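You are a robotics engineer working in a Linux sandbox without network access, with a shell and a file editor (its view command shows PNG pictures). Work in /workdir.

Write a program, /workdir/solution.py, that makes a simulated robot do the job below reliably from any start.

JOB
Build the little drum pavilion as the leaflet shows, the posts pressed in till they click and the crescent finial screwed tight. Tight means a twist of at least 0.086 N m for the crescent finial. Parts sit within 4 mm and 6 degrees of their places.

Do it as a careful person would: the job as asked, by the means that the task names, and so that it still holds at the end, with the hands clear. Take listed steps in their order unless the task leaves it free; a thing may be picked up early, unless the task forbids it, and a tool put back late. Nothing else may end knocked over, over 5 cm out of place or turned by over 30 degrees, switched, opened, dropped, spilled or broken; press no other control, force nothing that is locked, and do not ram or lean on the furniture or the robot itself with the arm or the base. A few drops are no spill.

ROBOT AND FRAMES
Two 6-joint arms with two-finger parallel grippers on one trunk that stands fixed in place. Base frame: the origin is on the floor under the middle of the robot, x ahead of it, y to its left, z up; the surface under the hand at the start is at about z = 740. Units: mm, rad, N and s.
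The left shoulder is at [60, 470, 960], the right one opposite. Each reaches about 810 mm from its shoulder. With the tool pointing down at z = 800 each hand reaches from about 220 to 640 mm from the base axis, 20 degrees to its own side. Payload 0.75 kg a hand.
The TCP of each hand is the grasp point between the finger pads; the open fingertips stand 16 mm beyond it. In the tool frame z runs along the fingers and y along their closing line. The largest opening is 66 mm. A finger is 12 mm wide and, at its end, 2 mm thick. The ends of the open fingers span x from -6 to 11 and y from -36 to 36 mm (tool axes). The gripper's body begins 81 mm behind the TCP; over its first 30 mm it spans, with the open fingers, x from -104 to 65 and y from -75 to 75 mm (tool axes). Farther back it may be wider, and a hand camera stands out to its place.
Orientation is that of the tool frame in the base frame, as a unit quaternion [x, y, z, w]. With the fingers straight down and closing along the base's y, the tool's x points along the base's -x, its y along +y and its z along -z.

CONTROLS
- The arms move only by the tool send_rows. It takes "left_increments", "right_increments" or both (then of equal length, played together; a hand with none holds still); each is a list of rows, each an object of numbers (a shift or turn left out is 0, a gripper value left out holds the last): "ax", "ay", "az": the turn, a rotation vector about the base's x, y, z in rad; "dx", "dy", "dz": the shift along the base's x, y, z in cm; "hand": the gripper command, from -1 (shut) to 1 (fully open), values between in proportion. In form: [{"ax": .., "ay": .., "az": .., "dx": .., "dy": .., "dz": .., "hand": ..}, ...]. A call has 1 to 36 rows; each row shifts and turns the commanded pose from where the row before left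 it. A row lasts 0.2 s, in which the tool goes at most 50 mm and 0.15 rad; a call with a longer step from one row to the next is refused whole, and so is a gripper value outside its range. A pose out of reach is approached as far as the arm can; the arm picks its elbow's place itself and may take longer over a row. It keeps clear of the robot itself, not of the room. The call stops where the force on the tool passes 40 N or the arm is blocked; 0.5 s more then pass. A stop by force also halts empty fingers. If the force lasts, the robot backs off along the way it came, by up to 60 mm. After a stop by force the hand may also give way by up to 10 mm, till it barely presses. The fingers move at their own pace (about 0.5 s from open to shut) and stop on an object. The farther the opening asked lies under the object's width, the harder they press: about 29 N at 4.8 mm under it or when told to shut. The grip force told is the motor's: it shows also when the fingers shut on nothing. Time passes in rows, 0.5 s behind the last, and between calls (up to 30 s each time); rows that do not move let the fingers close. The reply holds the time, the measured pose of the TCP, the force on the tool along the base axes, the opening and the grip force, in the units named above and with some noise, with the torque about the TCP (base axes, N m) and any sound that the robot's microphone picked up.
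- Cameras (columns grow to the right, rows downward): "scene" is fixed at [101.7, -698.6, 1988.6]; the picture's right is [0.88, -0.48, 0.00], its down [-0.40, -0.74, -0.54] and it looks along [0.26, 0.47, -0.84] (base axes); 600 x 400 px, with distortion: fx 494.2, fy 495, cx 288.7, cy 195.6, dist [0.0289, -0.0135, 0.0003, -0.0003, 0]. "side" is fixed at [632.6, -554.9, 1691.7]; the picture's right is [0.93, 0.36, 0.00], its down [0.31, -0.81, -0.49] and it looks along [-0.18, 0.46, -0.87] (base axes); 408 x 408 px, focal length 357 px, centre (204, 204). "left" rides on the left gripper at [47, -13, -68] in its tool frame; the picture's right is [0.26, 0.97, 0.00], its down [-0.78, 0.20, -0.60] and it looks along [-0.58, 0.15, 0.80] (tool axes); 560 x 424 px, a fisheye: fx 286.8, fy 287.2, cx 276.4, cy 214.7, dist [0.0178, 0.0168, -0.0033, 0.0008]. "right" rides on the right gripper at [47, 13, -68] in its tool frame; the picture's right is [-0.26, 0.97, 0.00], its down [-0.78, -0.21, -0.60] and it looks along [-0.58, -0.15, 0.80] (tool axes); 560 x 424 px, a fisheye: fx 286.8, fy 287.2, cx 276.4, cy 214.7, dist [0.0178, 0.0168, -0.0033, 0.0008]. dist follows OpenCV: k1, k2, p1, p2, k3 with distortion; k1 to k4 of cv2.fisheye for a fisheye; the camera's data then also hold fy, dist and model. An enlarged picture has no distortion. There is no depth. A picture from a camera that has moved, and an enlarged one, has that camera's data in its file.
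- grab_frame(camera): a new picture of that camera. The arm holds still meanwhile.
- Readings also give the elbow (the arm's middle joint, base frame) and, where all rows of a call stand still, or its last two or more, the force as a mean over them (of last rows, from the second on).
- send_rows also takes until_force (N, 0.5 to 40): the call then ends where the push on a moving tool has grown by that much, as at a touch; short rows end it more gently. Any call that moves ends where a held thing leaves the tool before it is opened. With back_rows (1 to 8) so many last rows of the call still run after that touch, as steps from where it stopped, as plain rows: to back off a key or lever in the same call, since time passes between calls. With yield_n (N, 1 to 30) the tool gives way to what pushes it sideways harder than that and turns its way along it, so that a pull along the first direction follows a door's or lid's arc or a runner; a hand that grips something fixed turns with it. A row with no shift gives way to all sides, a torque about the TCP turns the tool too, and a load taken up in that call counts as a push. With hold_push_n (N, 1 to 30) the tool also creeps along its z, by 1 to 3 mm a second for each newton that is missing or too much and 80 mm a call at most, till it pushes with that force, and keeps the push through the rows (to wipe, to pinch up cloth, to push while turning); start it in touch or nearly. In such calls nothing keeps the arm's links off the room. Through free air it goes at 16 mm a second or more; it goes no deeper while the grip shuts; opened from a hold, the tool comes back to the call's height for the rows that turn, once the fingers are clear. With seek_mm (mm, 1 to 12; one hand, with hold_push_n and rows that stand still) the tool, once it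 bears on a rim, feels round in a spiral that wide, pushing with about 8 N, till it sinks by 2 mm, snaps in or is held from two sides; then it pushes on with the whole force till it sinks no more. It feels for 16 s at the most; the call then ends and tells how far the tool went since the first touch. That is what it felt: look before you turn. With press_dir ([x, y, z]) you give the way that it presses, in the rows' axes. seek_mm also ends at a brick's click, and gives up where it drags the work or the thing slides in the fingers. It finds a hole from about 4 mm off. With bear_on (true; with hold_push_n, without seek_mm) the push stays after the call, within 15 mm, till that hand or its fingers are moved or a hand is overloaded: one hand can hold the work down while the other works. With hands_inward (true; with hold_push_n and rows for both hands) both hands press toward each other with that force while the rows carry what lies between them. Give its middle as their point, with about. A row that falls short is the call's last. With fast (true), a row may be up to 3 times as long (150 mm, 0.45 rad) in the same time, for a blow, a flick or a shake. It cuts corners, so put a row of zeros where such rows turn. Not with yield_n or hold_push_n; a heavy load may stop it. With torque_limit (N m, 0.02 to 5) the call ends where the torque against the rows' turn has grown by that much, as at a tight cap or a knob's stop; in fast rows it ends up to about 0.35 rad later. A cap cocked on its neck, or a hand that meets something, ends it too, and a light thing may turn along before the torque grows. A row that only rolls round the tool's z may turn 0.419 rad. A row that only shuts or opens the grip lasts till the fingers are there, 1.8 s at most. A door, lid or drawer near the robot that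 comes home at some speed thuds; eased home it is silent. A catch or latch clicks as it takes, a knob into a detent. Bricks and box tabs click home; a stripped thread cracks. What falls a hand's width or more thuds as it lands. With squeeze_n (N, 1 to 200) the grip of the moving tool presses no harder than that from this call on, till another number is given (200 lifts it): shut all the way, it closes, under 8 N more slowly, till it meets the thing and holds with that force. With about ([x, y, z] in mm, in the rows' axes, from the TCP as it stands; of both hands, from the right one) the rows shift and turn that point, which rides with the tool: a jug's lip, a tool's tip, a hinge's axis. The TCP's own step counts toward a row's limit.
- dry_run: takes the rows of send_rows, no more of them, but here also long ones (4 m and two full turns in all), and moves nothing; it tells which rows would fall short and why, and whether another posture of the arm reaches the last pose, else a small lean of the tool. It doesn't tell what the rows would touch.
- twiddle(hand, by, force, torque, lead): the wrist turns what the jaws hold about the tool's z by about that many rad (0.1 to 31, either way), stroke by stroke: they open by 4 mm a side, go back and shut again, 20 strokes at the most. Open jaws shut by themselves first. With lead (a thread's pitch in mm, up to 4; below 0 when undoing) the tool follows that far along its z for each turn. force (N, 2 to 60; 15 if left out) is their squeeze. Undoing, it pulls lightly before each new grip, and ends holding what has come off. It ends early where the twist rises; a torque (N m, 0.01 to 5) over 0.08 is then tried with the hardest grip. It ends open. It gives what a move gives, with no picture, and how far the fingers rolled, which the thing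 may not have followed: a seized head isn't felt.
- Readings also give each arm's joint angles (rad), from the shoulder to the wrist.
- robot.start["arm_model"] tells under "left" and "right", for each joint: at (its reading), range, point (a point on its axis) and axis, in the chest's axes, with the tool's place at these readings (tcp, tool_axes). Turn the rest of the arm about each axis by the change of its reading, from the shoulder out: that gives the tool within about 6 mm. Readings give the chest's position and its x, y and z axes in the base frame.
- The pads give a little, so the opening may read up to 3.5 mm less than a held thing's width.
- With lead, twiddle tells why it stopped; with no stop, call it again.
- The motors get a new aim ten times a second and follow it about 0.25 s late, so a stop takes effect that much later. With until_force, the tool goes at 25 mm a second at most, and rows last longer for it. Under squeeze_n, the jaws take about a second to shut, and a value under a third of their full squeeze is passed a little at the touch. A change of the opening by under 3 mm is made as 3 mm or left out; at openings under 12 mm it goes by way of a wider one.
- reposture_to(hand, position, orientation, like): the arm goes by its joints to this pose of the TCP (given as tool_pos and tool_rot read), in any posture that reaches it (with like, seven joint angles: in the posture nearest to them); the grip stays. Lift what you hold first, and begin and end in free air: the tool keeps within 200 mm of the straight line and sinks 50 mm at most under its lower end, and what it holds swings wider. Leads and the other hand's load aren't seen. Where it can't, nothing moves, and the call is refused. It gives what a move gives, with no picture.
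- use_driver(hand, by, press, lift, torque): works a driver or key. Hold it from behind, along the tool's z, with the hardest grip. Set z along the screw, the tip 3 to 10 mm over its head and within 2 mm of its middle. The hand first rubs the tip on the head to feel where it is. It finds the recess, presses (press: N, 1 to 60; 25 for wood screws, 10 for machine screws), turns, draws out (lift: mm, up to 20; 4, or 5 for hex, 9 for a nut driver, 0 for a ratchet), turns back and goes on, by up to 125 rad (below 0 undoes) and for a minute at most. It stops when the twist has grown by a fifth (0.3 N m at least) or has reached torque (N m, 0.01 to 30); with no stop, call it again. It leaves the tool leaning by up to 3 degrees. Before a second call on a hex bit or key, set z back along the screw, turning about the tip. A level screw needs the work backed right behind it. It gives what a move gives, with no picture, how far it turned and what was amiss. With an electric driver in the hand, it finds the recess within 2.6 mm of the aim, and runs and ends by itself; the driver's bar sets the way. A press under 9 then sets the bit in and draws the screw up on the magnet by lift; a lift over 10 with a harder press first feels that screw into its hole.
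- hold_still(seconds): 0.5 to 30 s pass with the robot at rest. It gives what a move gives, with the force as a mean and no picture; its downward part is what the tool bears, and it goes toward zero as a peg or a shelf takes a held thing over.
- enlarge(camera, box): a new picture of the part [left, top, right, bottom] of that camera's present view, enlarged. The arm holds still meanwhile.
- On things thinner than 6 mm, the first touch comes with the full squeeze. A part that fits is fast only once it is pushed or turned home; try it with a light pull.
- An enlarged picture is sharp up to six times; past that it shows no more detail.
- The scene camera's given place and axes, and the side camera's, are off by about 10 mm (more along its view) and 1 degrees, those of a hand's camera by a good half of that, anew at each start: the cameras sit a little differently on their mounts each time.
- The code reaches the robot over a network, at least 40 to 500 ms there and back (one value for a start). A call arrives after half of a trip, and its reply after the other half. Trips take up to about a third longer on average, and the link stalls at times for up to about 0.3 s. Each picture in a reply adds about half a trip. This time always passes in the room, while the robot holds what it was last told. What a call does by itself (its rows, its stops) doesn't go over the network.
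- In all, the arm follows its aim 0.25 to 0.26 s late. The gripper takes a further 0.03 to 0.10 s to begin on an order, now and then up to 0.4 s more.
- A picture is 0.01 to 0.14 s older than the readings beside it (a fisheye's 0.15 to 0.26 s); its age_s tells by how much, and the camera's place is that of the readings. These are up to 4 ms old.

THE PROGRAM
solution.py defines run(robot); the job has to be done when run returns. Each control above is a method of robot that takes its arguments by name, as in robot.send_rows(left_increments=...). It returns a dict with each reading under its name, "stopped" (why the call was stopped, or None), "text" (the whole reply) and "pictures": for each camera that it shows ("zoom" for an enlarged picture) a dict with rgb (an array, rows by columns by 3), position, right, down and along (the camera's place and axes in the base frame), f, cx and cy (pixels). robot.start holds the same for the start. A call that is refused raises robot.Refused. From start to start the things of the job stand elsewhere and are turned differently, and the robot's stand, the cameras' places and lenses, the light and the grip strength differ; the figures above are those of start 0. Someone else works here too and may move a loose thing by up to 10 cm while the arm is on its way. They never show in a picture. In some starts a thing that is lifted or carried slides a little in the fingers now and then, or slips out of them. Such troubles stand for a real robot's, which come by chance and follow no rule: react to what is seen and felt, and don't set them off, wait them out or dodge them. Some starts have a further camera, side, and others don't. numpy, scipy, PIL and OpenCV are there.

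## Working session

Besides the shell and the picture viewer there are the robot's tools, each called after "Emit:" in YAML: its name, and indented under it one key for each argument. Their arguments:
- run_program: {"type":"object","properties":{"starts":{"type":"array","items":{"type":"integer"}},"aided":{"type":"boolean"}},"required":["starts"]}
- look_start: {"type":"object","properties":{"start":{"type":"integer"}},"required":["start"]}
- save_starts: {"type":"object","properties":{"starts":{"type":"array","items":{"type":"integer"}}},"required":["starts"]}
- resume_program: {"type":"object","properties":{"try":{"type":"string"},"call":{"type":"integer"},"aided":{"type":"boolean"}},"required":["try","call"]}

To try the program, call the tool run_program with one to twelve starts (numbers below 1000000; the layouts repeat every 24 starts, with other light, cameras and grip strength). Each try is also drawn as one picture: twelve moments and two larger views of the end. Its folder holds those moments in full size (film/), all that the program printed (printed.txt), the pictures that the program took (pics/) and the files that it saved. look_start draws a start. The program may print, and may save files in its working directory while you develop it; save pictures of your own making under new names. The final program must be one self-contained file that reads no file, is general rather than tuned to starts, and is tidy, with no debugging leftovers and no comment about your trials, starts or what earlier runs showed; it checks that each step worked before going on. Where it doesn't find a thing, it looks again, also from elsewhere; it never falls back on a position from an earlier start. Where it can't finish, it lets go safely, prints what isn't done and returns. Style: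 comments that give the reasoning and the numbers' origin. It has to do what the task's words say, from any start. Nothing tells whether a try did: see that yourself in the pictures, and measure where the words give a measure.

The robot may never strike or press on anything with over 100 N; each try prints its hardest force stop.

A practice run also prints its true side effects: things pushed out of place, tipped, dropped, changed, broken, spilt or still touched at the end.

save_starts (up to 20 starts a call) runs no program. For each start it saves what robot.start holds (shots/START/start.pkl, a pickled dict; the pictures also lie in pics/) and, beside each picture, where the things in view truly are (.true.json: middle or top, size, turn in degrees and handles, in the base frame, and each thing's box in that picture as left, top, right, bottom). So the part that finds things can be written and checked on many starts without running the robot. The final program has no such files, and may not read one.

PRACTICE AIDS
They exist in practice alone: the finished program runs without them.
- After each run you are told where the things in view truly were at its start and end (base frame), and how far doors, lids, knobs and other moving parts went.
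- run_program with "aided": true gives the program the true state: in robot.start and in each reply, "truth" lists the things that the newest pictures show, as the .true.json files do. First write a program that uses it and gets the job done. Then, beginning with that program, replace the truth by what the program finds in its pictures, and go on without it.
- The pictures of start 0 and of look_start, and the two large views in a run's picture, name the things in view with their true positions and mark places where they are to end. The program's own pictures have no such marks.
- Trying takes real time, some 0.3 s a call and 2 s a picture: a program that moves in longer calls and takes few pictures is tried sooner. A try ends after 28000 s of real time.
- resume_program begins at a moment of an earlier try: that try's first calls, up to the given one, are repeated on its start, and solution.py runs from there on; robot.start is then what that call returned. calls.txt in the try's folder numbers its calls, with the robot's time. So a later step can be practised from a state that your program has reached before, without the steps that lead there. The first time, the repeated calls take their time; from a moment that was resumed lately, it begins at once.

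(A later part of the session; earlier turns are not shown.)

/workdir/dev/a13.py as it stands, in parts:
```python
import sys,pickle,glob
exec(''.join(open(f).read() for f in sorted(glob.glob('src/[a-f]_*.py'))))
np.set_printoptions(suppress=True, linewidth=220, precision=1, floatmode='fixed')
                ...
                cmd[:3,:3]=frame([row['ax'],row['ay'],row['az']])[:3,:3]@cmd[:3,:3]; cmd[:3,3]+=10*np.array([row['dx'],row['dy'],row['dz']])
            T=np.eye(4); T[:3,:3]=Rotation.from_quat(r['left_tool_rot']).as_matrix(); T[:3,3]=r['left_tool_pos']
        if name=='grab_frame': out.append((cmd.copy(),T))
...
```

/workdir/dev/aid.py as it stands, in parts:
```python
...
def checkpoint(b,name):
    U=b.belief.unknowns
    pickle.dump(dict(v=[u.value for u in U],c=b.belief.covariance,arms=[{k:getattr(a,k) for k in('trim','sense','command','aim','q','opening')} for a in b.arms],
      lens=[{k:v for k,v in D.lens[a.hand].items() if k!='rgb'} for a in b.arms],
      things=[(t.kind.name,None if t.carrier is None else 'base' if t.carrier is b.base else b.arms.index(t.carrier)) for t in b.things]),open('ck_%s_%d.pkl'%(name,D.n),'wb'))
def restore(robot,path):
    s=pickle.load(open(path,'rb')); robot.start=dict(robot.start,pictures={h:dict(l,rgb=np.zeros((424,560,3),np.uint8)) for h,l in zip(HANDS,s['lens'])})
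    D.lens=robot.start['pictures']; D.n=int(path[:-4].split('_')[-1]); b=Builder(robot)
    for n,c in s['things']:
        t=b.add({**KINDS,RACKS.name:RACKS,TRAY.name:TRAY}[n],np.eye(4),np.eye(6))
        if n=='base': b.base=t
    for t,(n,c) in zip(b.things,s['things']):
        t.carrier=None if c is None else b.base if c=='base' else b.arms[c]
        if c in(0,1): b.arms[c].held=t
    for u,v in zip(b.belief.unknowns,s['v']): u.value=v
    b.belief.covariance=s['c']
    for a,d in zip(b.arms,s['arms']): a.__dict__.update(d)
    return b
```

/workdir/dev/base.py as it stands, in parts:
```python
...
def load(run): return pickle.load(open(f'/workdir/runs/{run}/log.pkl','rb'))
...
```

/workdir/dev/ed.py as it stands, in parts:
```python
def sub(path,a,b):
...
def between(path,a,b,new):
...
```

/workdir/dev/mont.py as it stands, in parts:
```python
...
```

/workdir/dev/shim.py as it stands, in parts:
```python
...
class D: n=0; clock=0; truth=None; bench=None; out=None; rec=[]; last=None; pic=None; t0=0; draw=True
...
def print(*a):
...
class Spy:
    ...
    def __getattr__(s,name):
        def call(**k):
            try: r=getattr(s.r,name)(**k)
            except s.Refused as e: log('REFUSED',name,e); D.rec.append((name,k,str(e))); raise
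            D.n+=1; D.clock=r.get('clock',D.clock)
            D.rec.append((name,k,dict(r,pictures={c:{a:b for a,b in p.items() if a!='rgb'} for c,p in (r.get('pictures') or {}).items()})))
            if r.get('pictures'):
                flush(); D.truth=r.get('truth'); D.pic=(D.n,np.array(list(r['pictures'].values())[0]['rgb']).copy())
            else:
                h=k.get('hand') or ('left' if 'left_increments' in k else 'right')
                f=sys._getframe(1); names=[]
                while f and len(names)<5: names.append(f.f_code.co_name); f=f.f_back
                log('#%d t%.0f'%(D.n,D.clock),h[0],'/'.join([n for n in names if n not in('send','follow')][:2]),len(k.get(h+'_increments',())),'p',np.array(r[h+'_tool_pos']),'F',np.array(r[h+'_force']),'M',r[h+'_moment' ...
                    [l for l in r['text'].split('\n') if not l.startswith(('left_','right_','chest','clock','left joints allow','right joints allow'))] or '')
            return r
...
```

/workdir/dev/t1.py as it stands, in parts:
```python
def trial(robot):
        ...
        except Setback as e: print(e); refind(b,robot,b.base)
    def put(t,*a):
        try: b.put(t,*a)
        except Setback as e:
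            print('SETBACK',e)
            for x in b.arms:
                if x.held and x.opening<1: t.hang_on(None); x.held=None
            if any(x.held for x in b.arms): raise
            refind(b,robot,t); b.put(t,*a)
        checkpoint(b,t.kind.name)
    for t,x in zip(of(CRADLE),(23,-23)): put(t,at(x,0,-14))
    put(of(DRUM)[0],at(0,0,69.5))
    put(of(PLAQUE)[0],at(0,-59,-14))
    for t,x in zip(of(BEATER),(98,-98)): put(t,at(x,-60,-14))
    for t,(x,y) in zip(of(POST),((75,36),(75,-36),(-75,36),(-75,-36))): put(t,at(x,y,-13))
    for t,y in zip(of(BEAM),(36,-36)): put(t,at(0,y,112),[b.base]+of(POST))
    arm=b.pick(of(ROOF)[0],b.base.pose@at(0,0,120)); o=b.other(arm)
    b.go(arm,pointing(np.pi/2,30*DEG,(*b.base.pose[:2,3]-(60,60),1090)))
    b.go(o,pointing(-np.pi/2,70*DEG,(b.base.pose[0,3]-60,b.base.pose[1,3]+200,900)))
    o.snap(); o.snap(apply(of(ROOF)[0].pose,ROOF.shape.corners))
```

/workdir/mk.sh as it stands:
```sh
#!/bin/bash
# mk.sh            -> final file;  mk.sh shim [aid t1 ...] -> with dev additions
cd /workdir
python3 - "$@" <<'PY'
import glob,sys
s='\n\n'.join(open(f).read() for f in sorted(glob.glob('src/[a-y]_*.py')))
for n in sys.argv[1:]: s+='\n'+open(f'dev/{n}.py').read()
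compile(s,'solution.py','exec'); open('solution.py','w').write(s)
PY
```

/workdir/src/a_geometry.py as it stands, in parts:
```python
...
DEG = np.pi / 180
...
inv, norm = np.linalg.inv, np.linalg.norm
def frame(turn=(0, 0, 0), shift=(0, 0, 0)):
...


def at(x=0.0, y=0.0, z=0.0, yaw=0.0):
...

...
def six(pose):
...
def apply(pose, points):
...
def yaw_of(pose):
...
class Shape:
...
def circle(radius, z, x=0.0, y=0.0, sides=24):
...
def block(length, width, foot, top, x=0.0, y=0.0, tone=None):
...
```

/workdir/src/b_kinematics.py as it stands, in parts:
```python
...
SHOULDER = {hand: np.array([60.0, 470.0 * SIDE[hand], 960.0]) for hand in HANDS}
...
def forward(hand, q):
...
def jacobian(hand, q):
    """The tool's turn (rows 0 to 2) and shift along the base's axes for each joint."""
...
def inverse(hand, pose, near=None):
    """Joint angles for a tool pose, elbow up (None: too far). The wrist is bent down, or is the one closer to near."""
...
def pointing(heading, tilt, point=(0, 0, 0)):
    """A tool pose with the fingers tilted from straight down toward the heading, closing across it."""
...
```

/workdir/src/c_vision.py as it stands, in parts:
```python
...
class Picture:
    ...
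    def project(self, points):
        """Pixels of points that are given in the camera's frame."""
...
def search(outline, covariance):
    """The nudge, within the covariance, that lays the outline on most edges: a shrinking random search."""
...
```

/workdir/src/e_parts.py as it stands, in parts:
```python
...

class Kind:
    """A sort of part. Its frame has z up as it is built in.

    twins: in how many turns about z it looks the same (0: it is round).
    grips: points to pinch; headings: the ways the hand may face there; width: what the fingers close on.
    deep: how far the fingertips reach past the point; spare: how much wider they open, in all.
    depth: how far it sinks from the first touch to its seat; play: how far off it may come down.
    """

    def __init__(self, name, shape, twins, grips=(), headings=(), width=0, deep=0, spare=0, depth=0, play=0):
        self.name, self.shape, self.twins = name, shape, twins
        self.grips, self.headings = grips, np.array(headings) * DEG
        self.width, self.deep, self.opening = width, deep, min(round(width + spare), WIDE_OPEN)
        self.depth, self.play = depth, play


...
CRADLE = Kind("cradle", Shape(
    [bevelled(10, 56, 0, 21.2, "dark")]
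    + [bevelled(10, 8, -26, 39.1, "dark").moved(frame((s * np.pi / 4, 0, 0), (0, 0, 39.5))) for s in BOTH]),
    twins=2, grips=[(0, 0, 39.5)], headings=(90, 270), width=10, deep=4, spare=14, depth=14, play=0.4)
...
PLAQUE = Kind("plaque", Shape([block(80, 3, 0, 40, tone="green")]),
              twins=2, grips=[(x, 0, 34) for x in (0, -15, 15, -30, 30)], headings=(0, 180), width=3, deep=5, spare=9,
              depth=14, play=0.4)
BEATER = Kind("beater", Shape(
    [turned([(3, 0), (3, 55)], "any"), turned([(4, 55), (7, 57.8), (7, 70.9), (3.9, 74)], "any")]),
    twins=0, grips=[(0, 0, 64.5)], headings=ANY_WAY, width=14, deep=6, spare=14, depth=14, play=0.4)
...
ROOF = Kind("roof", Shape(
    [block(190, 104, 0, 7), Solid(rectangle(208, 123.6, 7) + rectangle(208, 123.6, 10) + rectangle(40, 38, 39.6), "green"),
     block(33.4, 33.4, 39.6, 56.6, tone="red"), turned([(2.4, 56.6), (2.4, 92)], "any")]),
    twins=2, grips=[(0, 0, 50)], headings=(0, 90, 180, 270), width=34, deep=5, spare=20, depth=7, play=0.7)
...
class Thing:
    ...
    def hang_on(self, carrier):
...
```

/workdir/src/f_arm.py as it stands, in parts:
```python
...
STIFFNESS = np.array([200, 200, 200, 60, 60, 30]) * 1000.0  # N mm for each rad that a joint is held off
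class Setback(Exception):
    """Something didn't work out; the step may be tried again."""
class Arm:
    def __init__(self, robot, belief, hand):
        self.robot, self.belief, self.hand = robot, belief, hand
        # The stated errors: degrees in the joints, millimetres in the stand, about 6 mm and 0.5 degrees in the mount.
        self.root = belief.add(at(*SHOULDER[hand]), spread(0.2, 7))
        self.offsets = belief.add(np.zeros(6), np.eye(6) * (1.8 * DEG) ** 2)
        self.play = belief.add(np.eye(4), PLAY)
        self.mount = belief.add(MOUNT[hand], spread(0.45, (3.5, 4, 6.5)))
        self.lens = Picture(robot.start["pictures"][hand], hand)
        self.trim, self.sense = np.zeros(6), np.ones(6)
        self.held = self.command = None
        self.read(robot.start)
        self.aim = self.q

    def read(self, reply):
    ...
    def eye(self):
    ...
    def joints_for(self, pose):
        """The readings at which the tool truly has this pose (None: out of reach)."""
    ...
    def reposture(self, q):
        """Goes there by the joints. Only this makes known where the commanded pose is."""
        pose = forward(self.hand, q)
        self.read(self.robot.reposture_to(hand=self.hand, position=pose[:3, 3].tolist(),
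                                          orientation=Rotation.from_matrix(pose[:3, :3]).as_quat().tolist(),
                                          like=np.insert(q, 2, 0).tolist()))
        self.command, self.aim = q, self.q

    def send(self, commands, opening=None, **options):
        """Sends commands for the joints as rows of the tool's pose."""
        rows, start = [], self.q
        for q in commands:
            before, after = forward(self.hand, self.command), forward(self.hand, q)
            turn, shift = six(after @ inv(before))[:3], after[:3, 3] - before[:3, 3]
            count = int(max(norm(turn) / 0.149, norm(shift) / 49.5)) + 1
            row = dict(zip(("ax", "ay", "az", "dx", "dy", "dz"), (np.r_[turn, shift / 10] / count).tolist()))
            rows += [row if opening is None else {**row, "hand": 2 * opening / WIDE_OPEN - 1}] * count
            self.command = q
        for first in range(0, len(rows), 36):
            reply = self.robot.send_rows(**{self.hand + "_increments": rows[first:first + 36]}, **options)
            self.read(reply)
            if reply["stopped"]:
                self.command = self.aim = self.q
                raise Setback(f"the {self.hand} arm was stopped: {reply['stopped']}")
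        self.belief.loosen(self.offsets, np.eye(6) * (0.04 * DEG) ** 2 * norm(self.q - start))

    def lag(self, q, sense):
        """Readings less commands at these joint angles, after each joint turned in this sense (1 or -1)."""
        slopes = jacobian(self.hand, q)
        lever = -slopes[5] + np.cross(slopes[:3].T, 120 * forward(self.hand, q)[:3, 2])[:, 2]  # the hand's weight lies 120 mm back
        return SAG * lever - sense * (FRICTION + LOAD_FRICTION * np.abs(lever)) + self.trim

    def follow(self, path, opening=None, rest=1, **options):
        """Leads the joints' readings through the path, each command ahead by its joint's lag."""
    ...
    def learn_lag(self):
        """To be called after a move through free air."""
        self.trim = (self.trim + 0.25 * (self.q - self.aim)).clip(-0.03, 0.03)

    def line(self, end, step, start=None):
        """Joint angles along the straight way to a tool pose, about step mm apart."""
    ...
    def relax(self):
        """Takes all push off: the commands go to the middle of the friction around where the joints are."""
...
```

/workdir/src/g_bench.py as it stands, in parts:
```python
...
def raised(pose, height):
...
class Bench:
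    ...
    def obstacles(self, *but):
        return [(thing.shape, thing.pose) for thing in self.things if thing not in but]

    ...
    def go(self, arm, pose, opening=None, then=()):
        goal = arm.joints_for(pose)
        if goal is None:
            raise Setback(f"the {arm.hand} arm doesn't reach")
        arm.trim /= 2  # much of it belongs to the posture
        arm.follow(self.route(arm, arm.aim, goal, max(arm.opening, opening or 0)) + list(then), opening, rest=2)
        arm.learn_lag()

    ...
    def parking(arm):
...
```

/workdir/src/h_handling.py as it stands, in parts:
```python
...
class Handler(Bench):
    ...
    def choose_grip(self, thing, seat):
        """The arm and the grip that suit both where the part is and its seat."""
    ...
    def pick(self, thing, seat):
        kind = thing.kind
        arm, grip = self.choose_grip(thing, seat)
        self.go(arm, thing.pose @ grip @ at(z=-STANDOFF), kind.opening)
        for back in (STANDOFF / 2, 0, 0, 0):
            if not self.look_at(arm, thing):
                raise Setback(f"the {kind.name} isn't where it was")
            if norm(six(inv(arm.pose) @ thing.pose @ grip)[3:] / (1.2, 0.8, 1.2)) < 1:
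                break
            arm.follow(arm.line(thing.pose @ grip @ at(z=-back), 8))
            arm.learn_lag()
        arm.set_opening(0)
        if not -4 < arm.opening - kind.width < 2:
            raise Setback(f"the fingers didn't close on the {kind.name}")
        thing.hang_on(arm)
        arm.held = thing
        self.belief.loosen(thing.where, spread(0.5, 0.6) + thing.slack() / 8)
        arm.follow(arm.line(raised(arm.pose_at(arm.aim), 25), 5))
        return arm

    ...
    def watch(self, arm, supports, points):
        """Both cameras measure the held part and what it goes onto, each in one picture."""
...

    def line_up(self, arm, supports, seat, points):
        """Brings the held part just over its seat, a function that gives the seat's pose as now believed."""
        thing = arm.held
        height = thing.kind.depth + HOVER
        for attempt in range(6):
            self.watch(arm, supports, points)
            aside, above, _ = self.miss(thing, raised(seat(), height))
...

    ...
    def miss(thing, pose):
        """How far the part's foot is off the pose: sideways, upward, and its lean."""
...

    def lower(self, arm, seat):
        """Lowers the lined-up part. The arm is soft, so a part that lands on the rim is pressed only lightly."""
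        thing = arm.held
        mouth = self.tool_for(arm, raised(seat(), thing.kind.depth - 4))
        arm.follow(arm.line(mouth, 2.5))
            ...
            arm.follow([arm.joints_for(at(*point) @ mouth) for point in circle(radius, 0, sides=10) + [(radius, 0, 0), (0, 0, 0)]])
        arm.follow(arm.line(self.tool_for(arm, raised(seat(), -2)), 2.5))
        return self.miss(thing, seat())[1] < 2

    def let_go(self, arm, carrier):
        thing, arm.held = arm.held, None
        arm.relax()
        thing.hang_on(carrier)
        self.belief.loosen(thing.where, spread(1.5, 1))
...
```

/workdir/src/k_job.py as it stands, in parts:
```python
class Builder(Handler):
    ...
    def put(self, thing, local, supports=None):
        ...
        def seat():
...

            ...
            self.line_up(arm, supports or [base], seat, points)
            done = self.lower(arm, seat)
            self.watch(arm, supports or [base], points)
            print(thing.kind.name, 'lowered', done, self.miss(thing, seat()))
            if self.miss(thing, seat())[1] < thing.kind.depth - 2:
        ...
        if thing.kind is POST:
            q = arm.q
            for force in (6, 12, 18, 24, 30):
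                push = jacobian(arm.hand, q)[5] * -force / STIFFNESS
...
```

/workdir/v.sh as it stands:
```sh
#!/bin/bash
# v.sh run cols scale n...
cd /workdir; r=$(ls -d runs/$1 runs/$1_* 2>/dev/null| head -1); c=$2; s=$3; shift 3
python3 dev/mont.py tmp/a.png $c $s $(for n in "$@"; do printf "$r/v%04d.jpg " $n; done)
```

View /workdir/tmp/a.png

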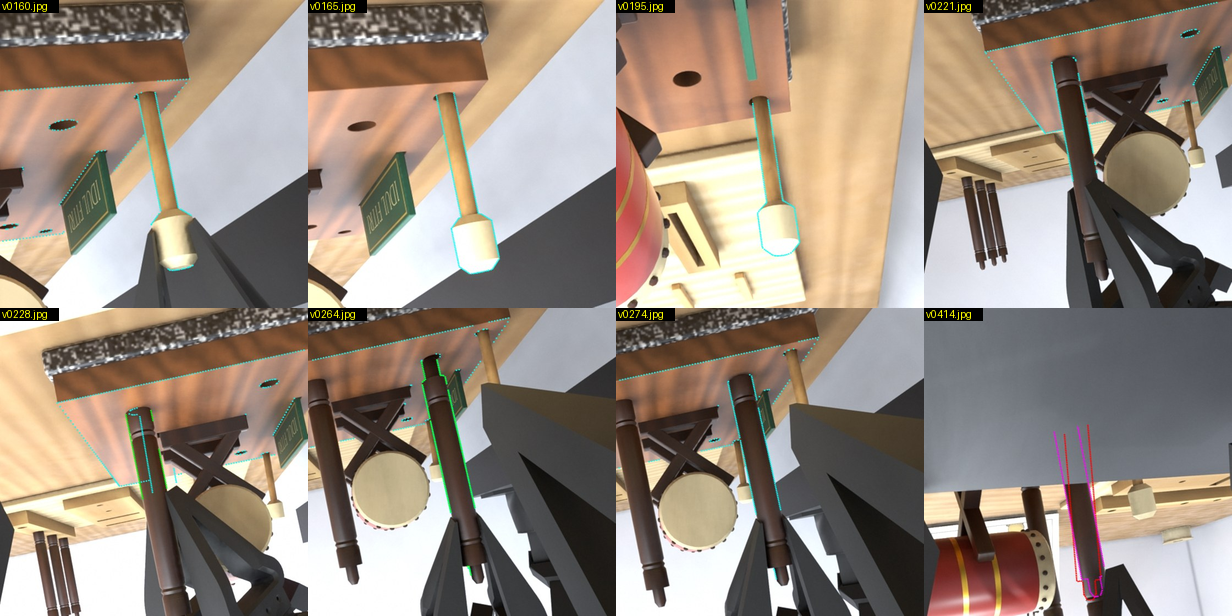

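```bash
cd /workdir && cat > dev/tilt.py <<'E'
import pickle,sys,glob
for run in sorted(glob.glob('runs/'+sys.argv[1])):
  rec=pickle.load(open(run+'/rec.pkl','rb')); last=None; clock=0; print(run,end=': ')
  for i,(n,k,r) in enumerate(rec):
    if isinstance(r,str): continue
    clock=r.get('clock',clock)
    c=[t['tilt'] for t in sorted(r.get('truth') or (),key=lambda t:t['centre'][1]) if sys.argv[2] in t['name']]
    if r.get('pictures') and len(c)==int(sys.argv[3]) and c!=last: print('#%d t%d'%(i,clock),c,end='; '); last=c
  print()
E
python3 dev/tilt.py '013_start[28]' beater 2; python3 dev/tilt.py '013_start[28]' plaque 1;  grep "^#" runs/013_start8/out.txt | awk '/lower|put\/put|set_opening\/let/{printf "%s %s %s; ",$1,$2,substr($4,1,5)}' | cut -c1-900; ./v.sh 013_start8 3 0.7 153 156 183
```

```text
runs/013_start2: #0 t0 [0, 0]; #147 t234 [1, 0]; #162 t250 [9, 0]; #177 t278 [9, 1]; #189 t292 [9, 7]; #222 t350 [10, 7]; #238 t383 [9, 8]; #241 t387 [11, 7]; #247 t394 [8, 11]; #250 t397 [8, 10]; 
runs/013_start8: #0 t0 [0, 0]; #152 t263 [1, 0]; #159 t272 [0, 0]; #164 t279 [5, 0]; #176 t304 [5, 2]; #177 t304 [5, 1]; #185 t314 [5, 0]; #189 t319 [5, 1]; #194 t326 [5, 4]; #220 t373 [5, 5]; #227 t382 [6, 5]; #232 t389 [7, 5]; #263 t449 [8, 6]; #264 t449 [8, 7]; #281 t479 [8, 8]; #294 t513 [12, 13]; #297 t517 [10, 10]; #300 t521 [11, 12]; #310 t532 [9, 9]; #318 t541 [11, 9]; #322 t548 [11, 11]; #409 t702 [11, 10]; #413 t709 [11, 11]; 
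runs/013_start2: #0 t0 [0]; #123 t191 [1]; #126 t194 [0]; #130 t199 [1]; #135 t205 [4]; #222 t350 [6]; #244 t391 [5]; #245 t391 [6]; #247 t394 [8]; #250 t397 [7]; 
runs/013_start8: #0 t0 [0]; #132 t222 [1]; #137 t229 [0]; #294 t513 [5]; #297 t517 [2]; #300 t521 [3]; #304 t523 [4]; #306 t527 [3]; #310 t532 [0]; 
#47 t71 lower; #48 t73 lower; #52 t77 set_o; #74 t118 lower; #75 t122 lower; #76 t124 lower; #80 t128 set_o; #102 t170 lower; #103 t174 lower; #104 t177 lower; #108 t181 set_o; #130 t220 lower; #131 t223 lower; #135 t227 set_o; #157 t271 lower; #158 t273 lower; #162 t277 set_o; #187 t318 lower; #188 t320 lower; #192 t324 set_o; #217 t368 lower; #218 t371 lower; #219 t374 lower; #222 t376 put/p; #223 t378 put/p; #224 t379 put/p; #225 t381 put/p; #226 t382 put/p; #230 t387 set_o; #260 t442 lower; #261 t446 lower; #262 t449 lower; #265 t453 put/p; #271 t459 lower; #272 t462 lower; #275 t464 put/p; #276 t466 put/p; #277 t468 put/p; #278 t469 put/p; #308 t531 lower; #309 t533 lower; #312 t536 put/p; #313 t538 put/p; #314 t539 put/p; #315 t540 put/p; #316 t542 put/p; #320 t546 set_o; #351 t602 lower; #352 t606 lower; #353 t608 lower; #356 t611 put/p; #357 t612 put/p; #358 t614 put/p; #359 t615
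```

View /workdir/tmp/a.png

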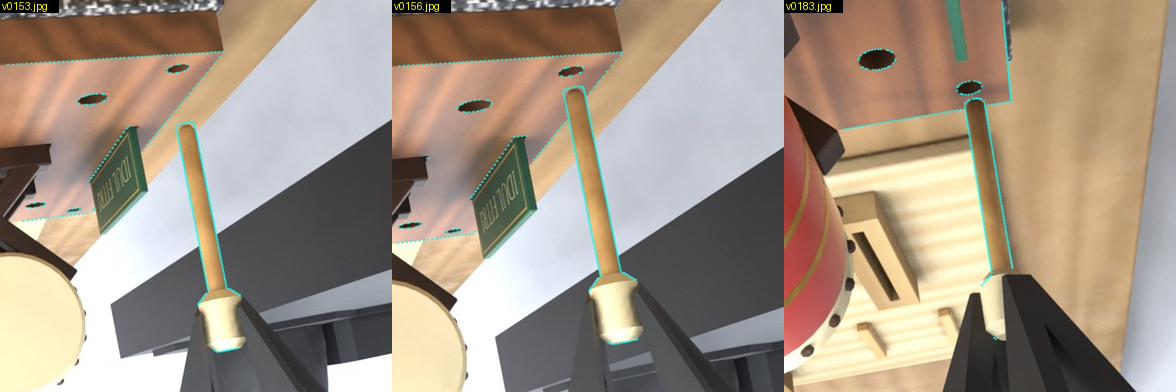

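```bash
cd /workdir && grep -A1 "^#379\|^#415\|^#418" runs/013_start8/out.txt | cut -c1-700; python3 - <<'E'
import cv2,numpy as np,json,glob
exec(''.join(open(f).read() for f in sorted(glob.glob('src/[a-c]_*.py'))))
out=[]
for c in('scene','side'):
    d=json.load(open(f'start0/pics/000_{c}.json')); d['rgb']=cv2.imread(glob.glob(f'shots/0/pics/*{c}.png')[0]); P=Picture(d,c); im=P.rgb.copy()
    im=np.uint8(255*(im/255)**.6)
    for x,col in((150,(0,0,255)),(200,(0,255,0))):
        for z in (830,):
            u=P.project(apply(inv(P.told),[(x,y,z) for y in range(-600,601,50)]))
            for p in u: cv2.circle(im,tuple(int(v) for v in p),1,col,-1)
    out.append(im[:400])
cv2.imwrite('tmp/a.png',np.hstack(out))
E
```

```text
#379 t661 r go/stand_by 32 p [153.0 -30.0 857.9] F [-0.5 -4.6  2.3] M [0.01, -0.15, -0.13] o 65.9 0.1  
    err [ 7.1 -0.2 -0.6 -0.1 16.1  9.8] tip [-0.7 -0.5  1.8] lag [ 5.6  6.4 14.6 -2.6  9.4  9.6] ++-++- q [ 1.67  0.38  2.09 -1.44  0.77  2.19]
--
#415 t712 r go/pick 23 p [174.4 -46.3 853.5] F [-1.1  5.1 -0.3] M [0.05, -0.16, -0.08] o 28.1 0.4  ["right hand out of reach, approached as far as the arm can: row 4 (row 4: the arm would meet the robot's body; short by 26.0 mm and 0.105 rad)"]
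    err [ 1043.0   203.2  -228.1 -1572.3   150.1  3236.4] tip [-126.7  240.2   42.1] lag [ 1045.5   225.4  -227.0 -1576.1   154.5  3238.2] --++-- q [ 1.61  0.36  2.10 -1.35  0.74  1.98]
--
#418 t721 r go/park 15 p [ 228.3  -65.2 1102.3] F [ -0.8 -10.1  -3.7] M [0.14, 0.03, 0.1] o 65.9 0.2  ['right hand out of reach, approached as far as the arm can: row 12 (row 12: joint 5 at its end (1 is at the shoulder); short by 7.0 mm and 0.035 rad)']
    err [ 890.9  663.7 -875.5 -719.0  588.5 1359.9] tip [-123.7  238.1   33.7] lag [ 907.5  702.9 -878.0 -730.5  600.3 1373.6] ----++ q [ 1.44  0.59  0.75 -0.77  2.19  1.53]
```

View /workdir/tmp/a.png

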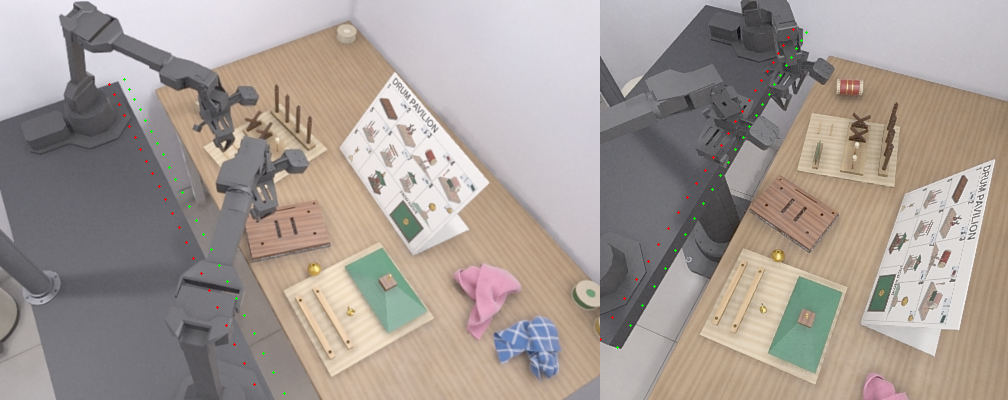

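```bash
cd /workdir && cat > dev/errs.py <<'E'
import re,glob,sys,numpy as np
np.set_printoptions(suppress=True, linewidth=220, precision=1, floatmode='fixed')
for run in sorted(glob.glob('runs/'+sys.argv[1])):
    R=[]
    for l in open(run+'/out.txt'):
        if l[0]=='#': w=l.split(); h,name,n=w[2],w[3].split('/')[0],int(w[4])
        if l.startswith('    err'):
            a=[np.array(x.split(),float) for x in re.findall(r'\[(.*?)\]',l)]; s=np.array([1 if c=='+' else -1 for c in re.search(r' ([-+]{6}) ',l)[1]])
            if abs(a[0]).max()<60: R.append((h,name,n,s,*a))
    for h in 'lr':
      for big in (1,0):
        S=[r for r in R if r[0]==h and (r[2]>3)==big]
        if len(S)<8: continue
        s,e,t,lag=(np.array([r[k] for r in S]) for k in(3,4,5,6))
        print(run[5:],h,big,len(S),'tip rms',np.sqrt((t**2).mean(0)),'err*s',(e*s).mean(0),'sd',e.std(0),'mean',e.mean(0))
E
python3 dev/errs.py '013_start[28]'; grep -A1 "^#24[58]\|^#25[147]" runs/013_start8/out.txt | grep "^    err" | cut -c1-130
```

```text
013_start2 l 1 40 tip rms [1.0 0.9 2.7] err*s [-0.2 -0.9 -0.8  1.9 -0.6 -1.3] sd [2.0 2.2 7.2 4.2 5.5 4.4] mean [ 0.3 -1.1 -1.3 -0.2  1.1  0.7]
013_start2 l 0 12 tip rms [0.6 0.6 0.9] err*s [0.5 0.6 1.4 2.7 1.7 1.8] sd [1.4 2.1 3.4 3.0 3.7 3.5] mean [ 0.4  0.5 -0.3  1.7 -0.0 -0.9]
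013_start2 r 1 18 tip rms [2.5 2.0 8.8] err*s [ 0.4 -9.1 -3.9  0.1 -0.6 -0.3] sd [ 4.3 15.3  6.1  4.7  4.2  4.4] mean [ 1.0  6.6 -1.4 -2.9  2.8 -0.2]
013_start8 l 1 54 tip rms [1.5 1.6 4.2] err*s [-0.8 -3.1 -1.2  2.0  1.9  0.0] sd [ 3.6  5.7 11.1  6.6  6.5  5.5] mean [ 1.5 -3.1  0.2  0.3 -0.1 -0.2]
013_start8 l 0 29 tip rms [1.2 1.2 2.1] err*s [-0.3  0.1  1.6  1.0  2.2  0.3] sd [2.6 3.5 7.4 5.0 5.2 4.7] mean [ 0.8 -2.3  1.9  0.9 -0.5 -0.2]
013_start8 r 1 20 tip rms [1.3 1.8 4.7] err*s [ 0.1 -2.2 -0.9  1.0  0.8 -0.5] sd [2.2 8.7 5.2 4.6 5.5 6.3] mean [ 0.9  1.6  3.3 -0.6 -1.1  0.3]
    err [ 6.9 -1.6  6.9 -0.6 -5.6  8.1] tip [-3.8 -1.3 -1.2] lag [ 4.5  4.6 15.3 -3.3 -5.1  8.0] ++++-- q [ 1.05  0.76  0.97  0.25
    err [ 3.8 -6.8 14.8  3.7 -9.4 -4.3] tip [-3.1 -0.1 -0.5] lag [  3.1  -1.0  24.9   7.6 -10.3  -2.4] +++--- q [ 1.05  0.77  1.00
    err [  2.5  -5.9  16.4   3.1 -10.1  -3.2] tip [-2.5  0.6 -1.5] lag [  2.7  29.5  30.2   1.3 -13.4  -4.9] +-++-+ q [ 1.05  0.77
    err [ 1.2 -7.9 17.5  3.1 -7.9 -1.4] tip [-2.0  1.4 -0.8] lag [  5.3  26.0  35.4   2.0 -13.7  -1.4] --++-- q [ 1.05  0.77  1.01
    err [ 1.3 -8.1 13.4  1.0 -5.4 -0.1] tip [-1.6  1.1  0.5] lag [  5.7  23.9  35.7   0.7 -13.2  -0.4] --++-- q [ 1.05  0.77  1.01
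```

```bash
cd /workdir && export OMP_NUM_THREADS=1 OPENBLAS_NUM_THREADS=1 && cat > dev/a14.py <<'E'
import sys,pickle,glob
exec(''.join(open(f).read() for f in sorted(glob.glob('src/[a-f]_*.py'))))
np.set_printoptions(suppress=True, linewidth=220, precision=1, floatmode='fixed')
run='runs/'+sys.argv[1]; rec=pickle.load(open(run+'/rec.pkl','rb')); import re
S={}
for l in open(run+'/out.txt'):
    if l[0]=='#': n=int(l.split()[0][1:])
    if l.startswith('    err'): S[n]=np.array([1 if c=='+' else -1 for c in re.search(r' ([-+]{6}) ',l)[1]])
class A: hand='left'; trim=0
out=[]
for i,(name,k,r) in enumerate(rec[:int(sys.argv[2])]):
    if name=='reposture_to' and k['hand']=='left':
        cmd=np.eye(4); cmd[:3,:3]=Rotation.from_quat(k['orientation']).as_matrix(); cmd[:3,3]=k['position']
    if name=='send_rows' and 'left_increments' in k:
        for row in k['left_increments']:
            cmd[:3,:3]=frame([row['ax'],row['ay'],row['az']])[:3,:3]@cmd[:3,:3]; cmd[:3,3]+=10*np.array([row['dx'],row['dy'],row['dz']])
        T=np.eye(4); T[:3,:3]=Rotation.from_quat(r['left_tool_rot']).as_matrix(); T[:3,3]=r['left_tool_pos']
        if i in S:
            q=inverse('left',T); c=inverse('left',cmd); E=forward('left',c+Arm.lag(A,q,S[i])); H=at(yaw=-q[0])[:3,:3]
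            out.append((i,len(k['left_increments']),six(T@inv(E))[:3]@H*1e3,(T-E)[:3,3]@H,q[2]))
im=np.full((420,1200,3),255,np.uint8)
for j in range(6):
    y0=35+70*j; cv2.line(im,(0,y0),(1200,y0),(200,200,200)); cv2.putText(im,'rx ry rz radial side z'.split()[j],(0,y0-15),0,.4,0)
    for m,o in enumerate(out):
        v=np.r_[o[2]*2.5,o[3]*9][j]; cv2.circle(im,(40+m*1150//len(out),int(y0-v)),3,(0,0,255) if o[1]>10 else (255,0,0) if o[1]>3 else (0,160,0),-1)
for m,o in list(enumerate(out))[::5]: cv2.putText(im,str(o[0]),(35+m*1150//len(out),415),0,.35,0)
cv2.imwrite('tmp/a.png',im)
E
python3 dev/a14.py 013_start8 277
```

```text
(no output)
```

View /workdir/tmp/a.png

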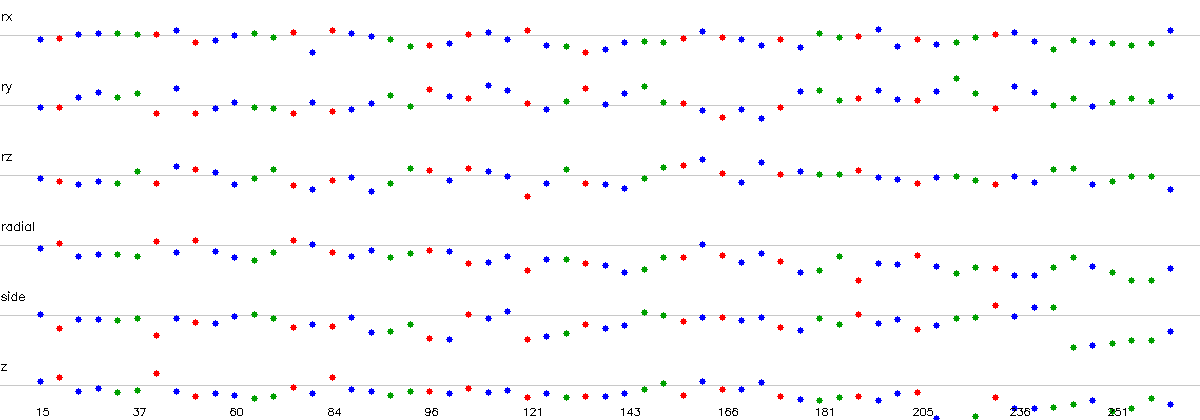

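```bash
cd /workdir && cat > dev/t2.py <<'E'
def trial(robot):
    b=Builder(robot); arm=b.arms[0]
    for a in b.arms: a.reposture(inverse(a.hand,b.parking(a)))
    P=pointing(-.75,20*DEG,SHOULDER['left']*(1,1,0)+(600*np.cos(.95),-600*np.sin(.95),900)); rng=np.random.default_rng(0)
    for mode in('rep','rows'):
        E=[]; t=D.clock
        for i in range(13):
            q=inverse('left',at(*rng.normal(size=3)*3)@P)
            if mode=='rep':
                s=np.sign(q-arm.q); arm.reposture(q-arm.lag(q,s))
            else: arm.follow([q])
            if i: E.append(np.r_[six(forward('left',arm.q)@inv(forward('left',q)))[:3]*1e3,(forward('left',arm.q)-forward('left',q))[:3,3]])
        print(mode,np.mean(E,0),np.round(np.std(E,0),2).tolist(),(D.clock-t)/13)
    q0=inverse('left',raised(P,20)); q=inverse('left',P); E=[]
    for i in range(5):
        arm.reposture(q0-arm.lag(q0,np.sign(q0-q))); arm.reposture(q-arm.lag(q,np.sign(q-q0))); E.append(np.r_[six(forward('left',arm.q)@inv(P))[:3]*1e3,(forward('left',arm.q)-P)[:3,3]])
    print(np.mean(E,0),np.round(np.std(E,0),2).tolist()); print(arm.text[:300])
E
./mk.sh shim aid t2
```

```text
(no output)
```

Emit:
run_program:
  starts: [2]
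  aided: true

```text
start 2: the program ran to its end; ended at 44 s after 38 calls; force stops 0; side effects: none; picture: runs/014_start2/film.png
truly, at the start (base frame, mm): drum stand base middle [443.0, 46.0, 753.0], turned -11.0 degrees; drum cradle middle [485.0, 380.0, 783.0], turned -94.0 degrees; drum cradle middle [481.0, 320.0, 783.0], turned -94.0 degrees; little drum middle [371.0, 362.0, 774.0], turned -94.0 degrees; front plaque middle [359.0, 243.0, 768.0], turned -94.0 degrees; drum beater middle [477.0, 255.0, 785.0], turned -94.0 degrees; drum beater middle [474.0, 205.0, 785.0], turned -94.0 degrees; roof beam middle [353.0, -217.0, 754.0], turned -107.0 degrees; roof beam middle [399.0, -249.0, 754.0], turned -94.0 degrees; little roof middle [562.0, -260.0, 794.0], turned -94.0 degrees; little dome middle [455.0, -202.0, 761.0], turned -94.0 degrees; dark post middle [583.0, 379.0, 819.0], turned -94.0 degrees; dark post middle [579.0, 324.0, 819.0], turned -94.0 degrees; dark post middle [576.0, 269.0, 819.0], turned -94.0 degrees; dark post middle [572.0, 214.0, 819.0], turned -94.0 degrees; crescent finial middle [448.0, -302.0, 765.0], turned 86.0 degrees
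truly, at the end (base frame, mm): drum stand base middle [443.0, 46.0, 753.0], turned -11.0 degrees; drum cradle middle [485.0, 380.0, 783.0], turned -94.0 degrees; drum cradle middle [481.0, 320.0, 783.0], turned -94.0 degrees; little drum middle [371.0, 362.0, 774.0], turned -94.0 degrees; front plaque middle [359.0, 243.0, 768.0], turned -94.0 degrees; drum beater middle [477.0, 255.0, 785.0], turned -94.0 degrees; drum beater middle [474.0, 205.0, 785.0], turned -94.0 degrees; roof beam middle [353.0, -217.0, 754.0], turned -107.0 degrees; roof beam middle [399.0, -249.0, 754.0], turned -94.0 degrees; little roof middle [562.0, -260.0, 794.0], turned -94.0 degrees; little dome middle [455.0, -202.0, 761.0], turned -94.0 degrees; dark post middle [583.0, 379.0, 819.0], turned -94.0 degrees; dark post middle [579.0, 324.0, 819.0], turned -94.0 degrees; dark post middle [576.0, 269.0, 819.0], turned -94.0 degrees; dark post middle [572.0, 214.0, 819.0], turned -94.0 degrees; crescent finial middle [448.0, -302.0, 765.0], turned 86.0 degrees
15 rep [ 2.1  1.3 -0.5 -0.1  0.0 -0.4] [2.62, 2.01, 2.7, 0.59, 0.45, 0.75] 1.05
28 rows [ 0.0 -0.2 -0.2 -0.6  0.0 -0.4] [1.89, 2.63, 1.41, 0.53, 0.53, 0.42] 1.35
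38 [-0.2 -0.9 -0.6 -0.6 -0.3  1.0] [1.64, 2.35, 4.68, 0.45, 0.46, 0.29]
38 clock: 44.1
left_tool_pos: [408.2, -18.1, 900.9]
left_tool_rot: [0.36, 0.917, -0.064, 0.161]
left_force: [0.0, -0.5, 1.2]
left_moment: [0.08, 0.1, 0.0]
left_opening: 66.0
left_gripper_force: 0.1
left_joint angles: [0.976, 0.702, 0.0, 1.077, -0.089, 1.025, 0.258]
left_elbow: [194.0, 271.8, 1150.9]
ri
```

```bash
cd /workdir && python3 - <<'E'
exec(open('dev/ed.py').read())
e='src/e_parts.py'; f='src/f_arm.py'; g='src/g_bench.py'; h='src/h_handling.py'; k='src/k_job.py'
sub(f,'self.trim, self.sense = np.zeros(6), np.ones(6)','self.owed, self.sense = np.zeros(3), np.ones(6)')
sub(f,' + self.trim\n','\n')
between(f,'        """To be called after a move','    def line','''        """After a move through free air: a share of its error, such as a load's sag, is made up in the next."""
        self.owed = 0.3 * (forward(self.hand, self.aim) - forward(self.hand, self.q))[:3, 3].clip(-8, 8)

''')
sub(f,'''after[:3, 3] - before[:3, 3]
''','''after[:3, 3] - before[:3, 3] + self.owed
''')
sub(f,'''            self.command = q
''','''            self.command, self.owed = q, np.zeros(3)
''')
sub(f,'''            if reply["stopped"]:
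                self.command = self.aim = self.q
                raise Setback(f"the {self.hand} arm was stopped: {reply['stopped']}")''','''            if reply["stopped"] or "out of reach" in self.text:
                self.relax()
                raise Setback(f"the {self.hand} arm was stopped: {reply['stopped'] or 'out of reach'}")''')
sub(f,'self.command, self.aim = q, self.q\n','self.command, self.aim, self.owed = q, self.q, np.zeros(3)\n')
between(f,'        self.aim = self.q\n        self.send([self.q - self.lag',None,'        self.reposture(self.q - self.lag(self.q, 0))\n')
sub(g,'        arm.trim /= 2  # much of it belongs to the posture\n','')
sub(g,'return [(thing.shape, thing.pose) for thing in self.things if thing not in but]','return [(thing.shape, thing.pose) for thing in self.things if thing not in but] + [(TRUNK, np.eye(4))]')
sub(e,'\n\n\nclass Kind','\nTRUNK = Shape([block(400, 1240, 780, 860)])  # the plate that the arms stand on, with the margin that they keep\n\n\nclass Kind')
sub(h,'''        arm, grip = self.choose_grip(thing, seat)
''','''        arm, grip = self.choose_grip(thing, seat)
        arm.relax()
''')
sub(h,'def lower(self, arm, seat):','def lower(self, arm, seat, rest=np.eye(4)):')
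sub(h,'raised(seat(), -2)), 2.5))\n        return self.miss(thing, seat())[1] < 2','raised(seat() @ rest, -1.5)), 2.5))\n        return self.miss(thing, seat())[1] < 3')
sub(h,'thing.kind.depth - 4))','thing.kind.depth - 5))')
sub(h,'''        arm.relax()
        thing.hang_on(carrier)''','''        thing.hang_on(carrier)''')
sub(k,'done = self.lower(arm, seat)','''rest = np.eye(4)
            if thing.kind is BEATER:
                rest = inv(at(yaw=yaw_of(local))) @ frame((-DEG, DEG, 0), (1.5, 1.5, 1.5)) @ at(yaw=yaw_of(local))
            if thing.kind is PLAQUE:
                rest = inv(at(yaw=yaw_of(local))) @ frame((0.5 * DEG, 0, 0), (0, -1.5, 1.5)) @ at(yaw=yaw_of(local))
            done = self.lower(arm, seat, rest)''')
between(k,'            q = arm.q\n','            self.watch(arm, supports or [base], points)\n            print(thing.kind.name, \'pressed','''            q = arm.joints_for(raised(seat(), -0.5) @ inv(thing.where.value))
            for force in (6, 9, 12, 15, 18):
                arm.follow([q + jacobian(arm.hand, q)[5] * -force / STIFFNESS], rest=2)
                if 'snap' in arm.text or self.miss(thing, seat())[1] < -3:
                    break
            arm.relax()
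''')
sub('dev/aid.py',"('trim','sense'","('owed','sense'")
s=open('dev/t1.py').read()
i=s.index("    def put(t,*a):"); j=s.index("    for t,x in zip(of(CRADLE)"); m=s.index("    arm=b.pick(of(ROOF)")
head=s[:i].replace('def trial(robot):','def begin(robot):')+'    return b\n'
open('dev/t1.py','w').write(head+'''def trial(robot):
    b=restore(robot,CK) if CK else begin(robot); of=lambda k:[t for t in b.things if t.kind is k]
'''+s[i:j].replace("def put(t,*a):\n","def put(t,*a):\n        if t.carrier is b.base: return\n")+s[j:])
E
ls runs/013_start8/ck*; echo "CK='/workdir/runs/013_start8/ck_drum_111.pkl'" > dev/ck.py; ./mk.sh shim aid ck t1
```

```text
runs/013_start8/ck_beater_165.pkl
runs/013_start8/ck_beater_195.pkl
runs/013_start8/ck_cradle_55.pkl
runs/013_start8/ck_cradle_83.pkl
runs/013_start8/ck_drum_111.pkl
runs/013_start8/ck_plaque_138.pkl
runs/013_start8/ck_post_233.pkl
runs/013_start8/ck_post_323.pkl
runs/013_start8/ck_post_367.pkl
runs/013_start8/ck_post_414.pkl
```

Emit:
resume_program:
  try: "013_start8"
  call: 111
  aided: true

```text
start 8: the program ran to its end; ended at 719 s after 276 calls; force stops 0; side effects: bedug roof is still touched; picture: runs/015_start8/film.png
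truly, at the start (base frame, mm): drum stand base middle [390.0, -5.0, 753.0], turned -18.0 degrees; drum cradle middle [465.0, 387.0, 783.0], turned -89.0 degrees; drum cradle middle [466.0, 327.0, 783.0], turned -89.0 degrees; little drum middle [316.0, 403.0, 774.0], turned 23.0 degrees; front plaque middle [351.0, 239.0, 768.0], turned -89.0 degrees; drum beater middle [468.0, 262.0, 785.0], turned -89.0 degrees; drum beater middle [469.0, 212.0, 785.0], turned -89.0 degrees; roof beam middle [303.0, -277.0, 754.0], turned -89.0 degrees; roof beam middle [355.0, -276.0, 754.0], turned -89.0 degrees; little roof middle [518.0, -273.0, 794.0], turned -89.0 degrees; little dome middle [418.0, -236.0, 761.0], turned 6.0 degrees; dark post middle [562.0, 394.0, 819.0], turned -89.0 degrees; dark post middle [564.0, 339.0, 819.0], turned -89.0 degrees; dark post middle [565.0, 284.0, 819.0], turned -89.0 degrees; dark post middle [566.0, 229.0, 819.0], turned -89.0 degrees; crescent finial middle [404.0, -297.0, 765.0], turned 45.0 degrees
truly, at the end (base frame, mm): drum stand base middle [358.0, -3.0, 753.0], turned -91.0 degrees; drum cradle middle [358.0, 19.0, 787.0], turned -91.0 degrees; drum cradle middle [358.0, -26.0, 787.0], turned -91.0 degrees; little drum middle [358.0, -3.0, 835.0], turned -91.0 degrees; front plaque middle [298.0, -2.0, 772.0], turned -91.0 degrees; drum beater middle [303.0, 92.0, 789.0], turned -106.0 degrees; drum beater middle [299.0, -102.0, 789.0], turned -136.0 degrees; roof beam middle [393.0, 0.0, 896.0], turned 90.0 degrees; roof beam middle [322.0, -3.0, 885.0], turned -91.0 degrees; little roof middle [297.0, -61.0, 1076.0], turned -90.0 degrees; little dome middle [418.0, -236.0, 761.0], turned 6.0 degrees; dark post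 middle [323.0, 72.0, 821.0], turned -137.0 degrees; dark post middle [395.0, 71.0, 821.0], turned -134.0 degrees; dark post middle [320.0, -78.0, 821.0], turned 180.0 degrees; dark post middle [392.0, -79.0, 821.0], turned -151.0 degrees; crescent finial middle [404.0, -297.0, 765.0], turned 45.0 degrees
137 plaque lowered True (1.1 0.5 0.4deg)
141 plaque left (1.2 -0.0 0.2deg)
166 beater lowered True (1.4 0.3 1.5deg)
170 beater left (1.1 0.7 3.4deg)
192 beater lowered True (0.6 0.2 2.0deg)
196 beater left (0.2 0.2 4.5deg)
216 post lowered True (0.6 1.2 0.2deg)
221 post pressed 9 (0.2 0.1 0.2deg)
225 post left (0.4 0.3 0.1deg)
244 post lowered True (1.0 1.4 0.2deg)
248 post pressed 6 (0.1 0.3 0.4deg)
252 post left (0.3 0.4 0.2deg)
272 post lowered True (0.4 1.1 0.3deg)
276 post pressed 6 (0.2 0.0 0.3deg)
280 post left (0.1 0.3 0.2deg)
307 post lowered True (0.4 0.8 1.9deg)
312 post pressed 9 (0.3 0.1 0.1deg)
316 post left (0.4 0.2 0.1deg)
343 beam lowered False (1.3 8.6 0.6deg)
347 beam left (1.5 7.9 0.4deg)
367 beam lowered True (0.6 1.3 0.2deg)
371 beam left (0.4 0.2 0.2deg)
```

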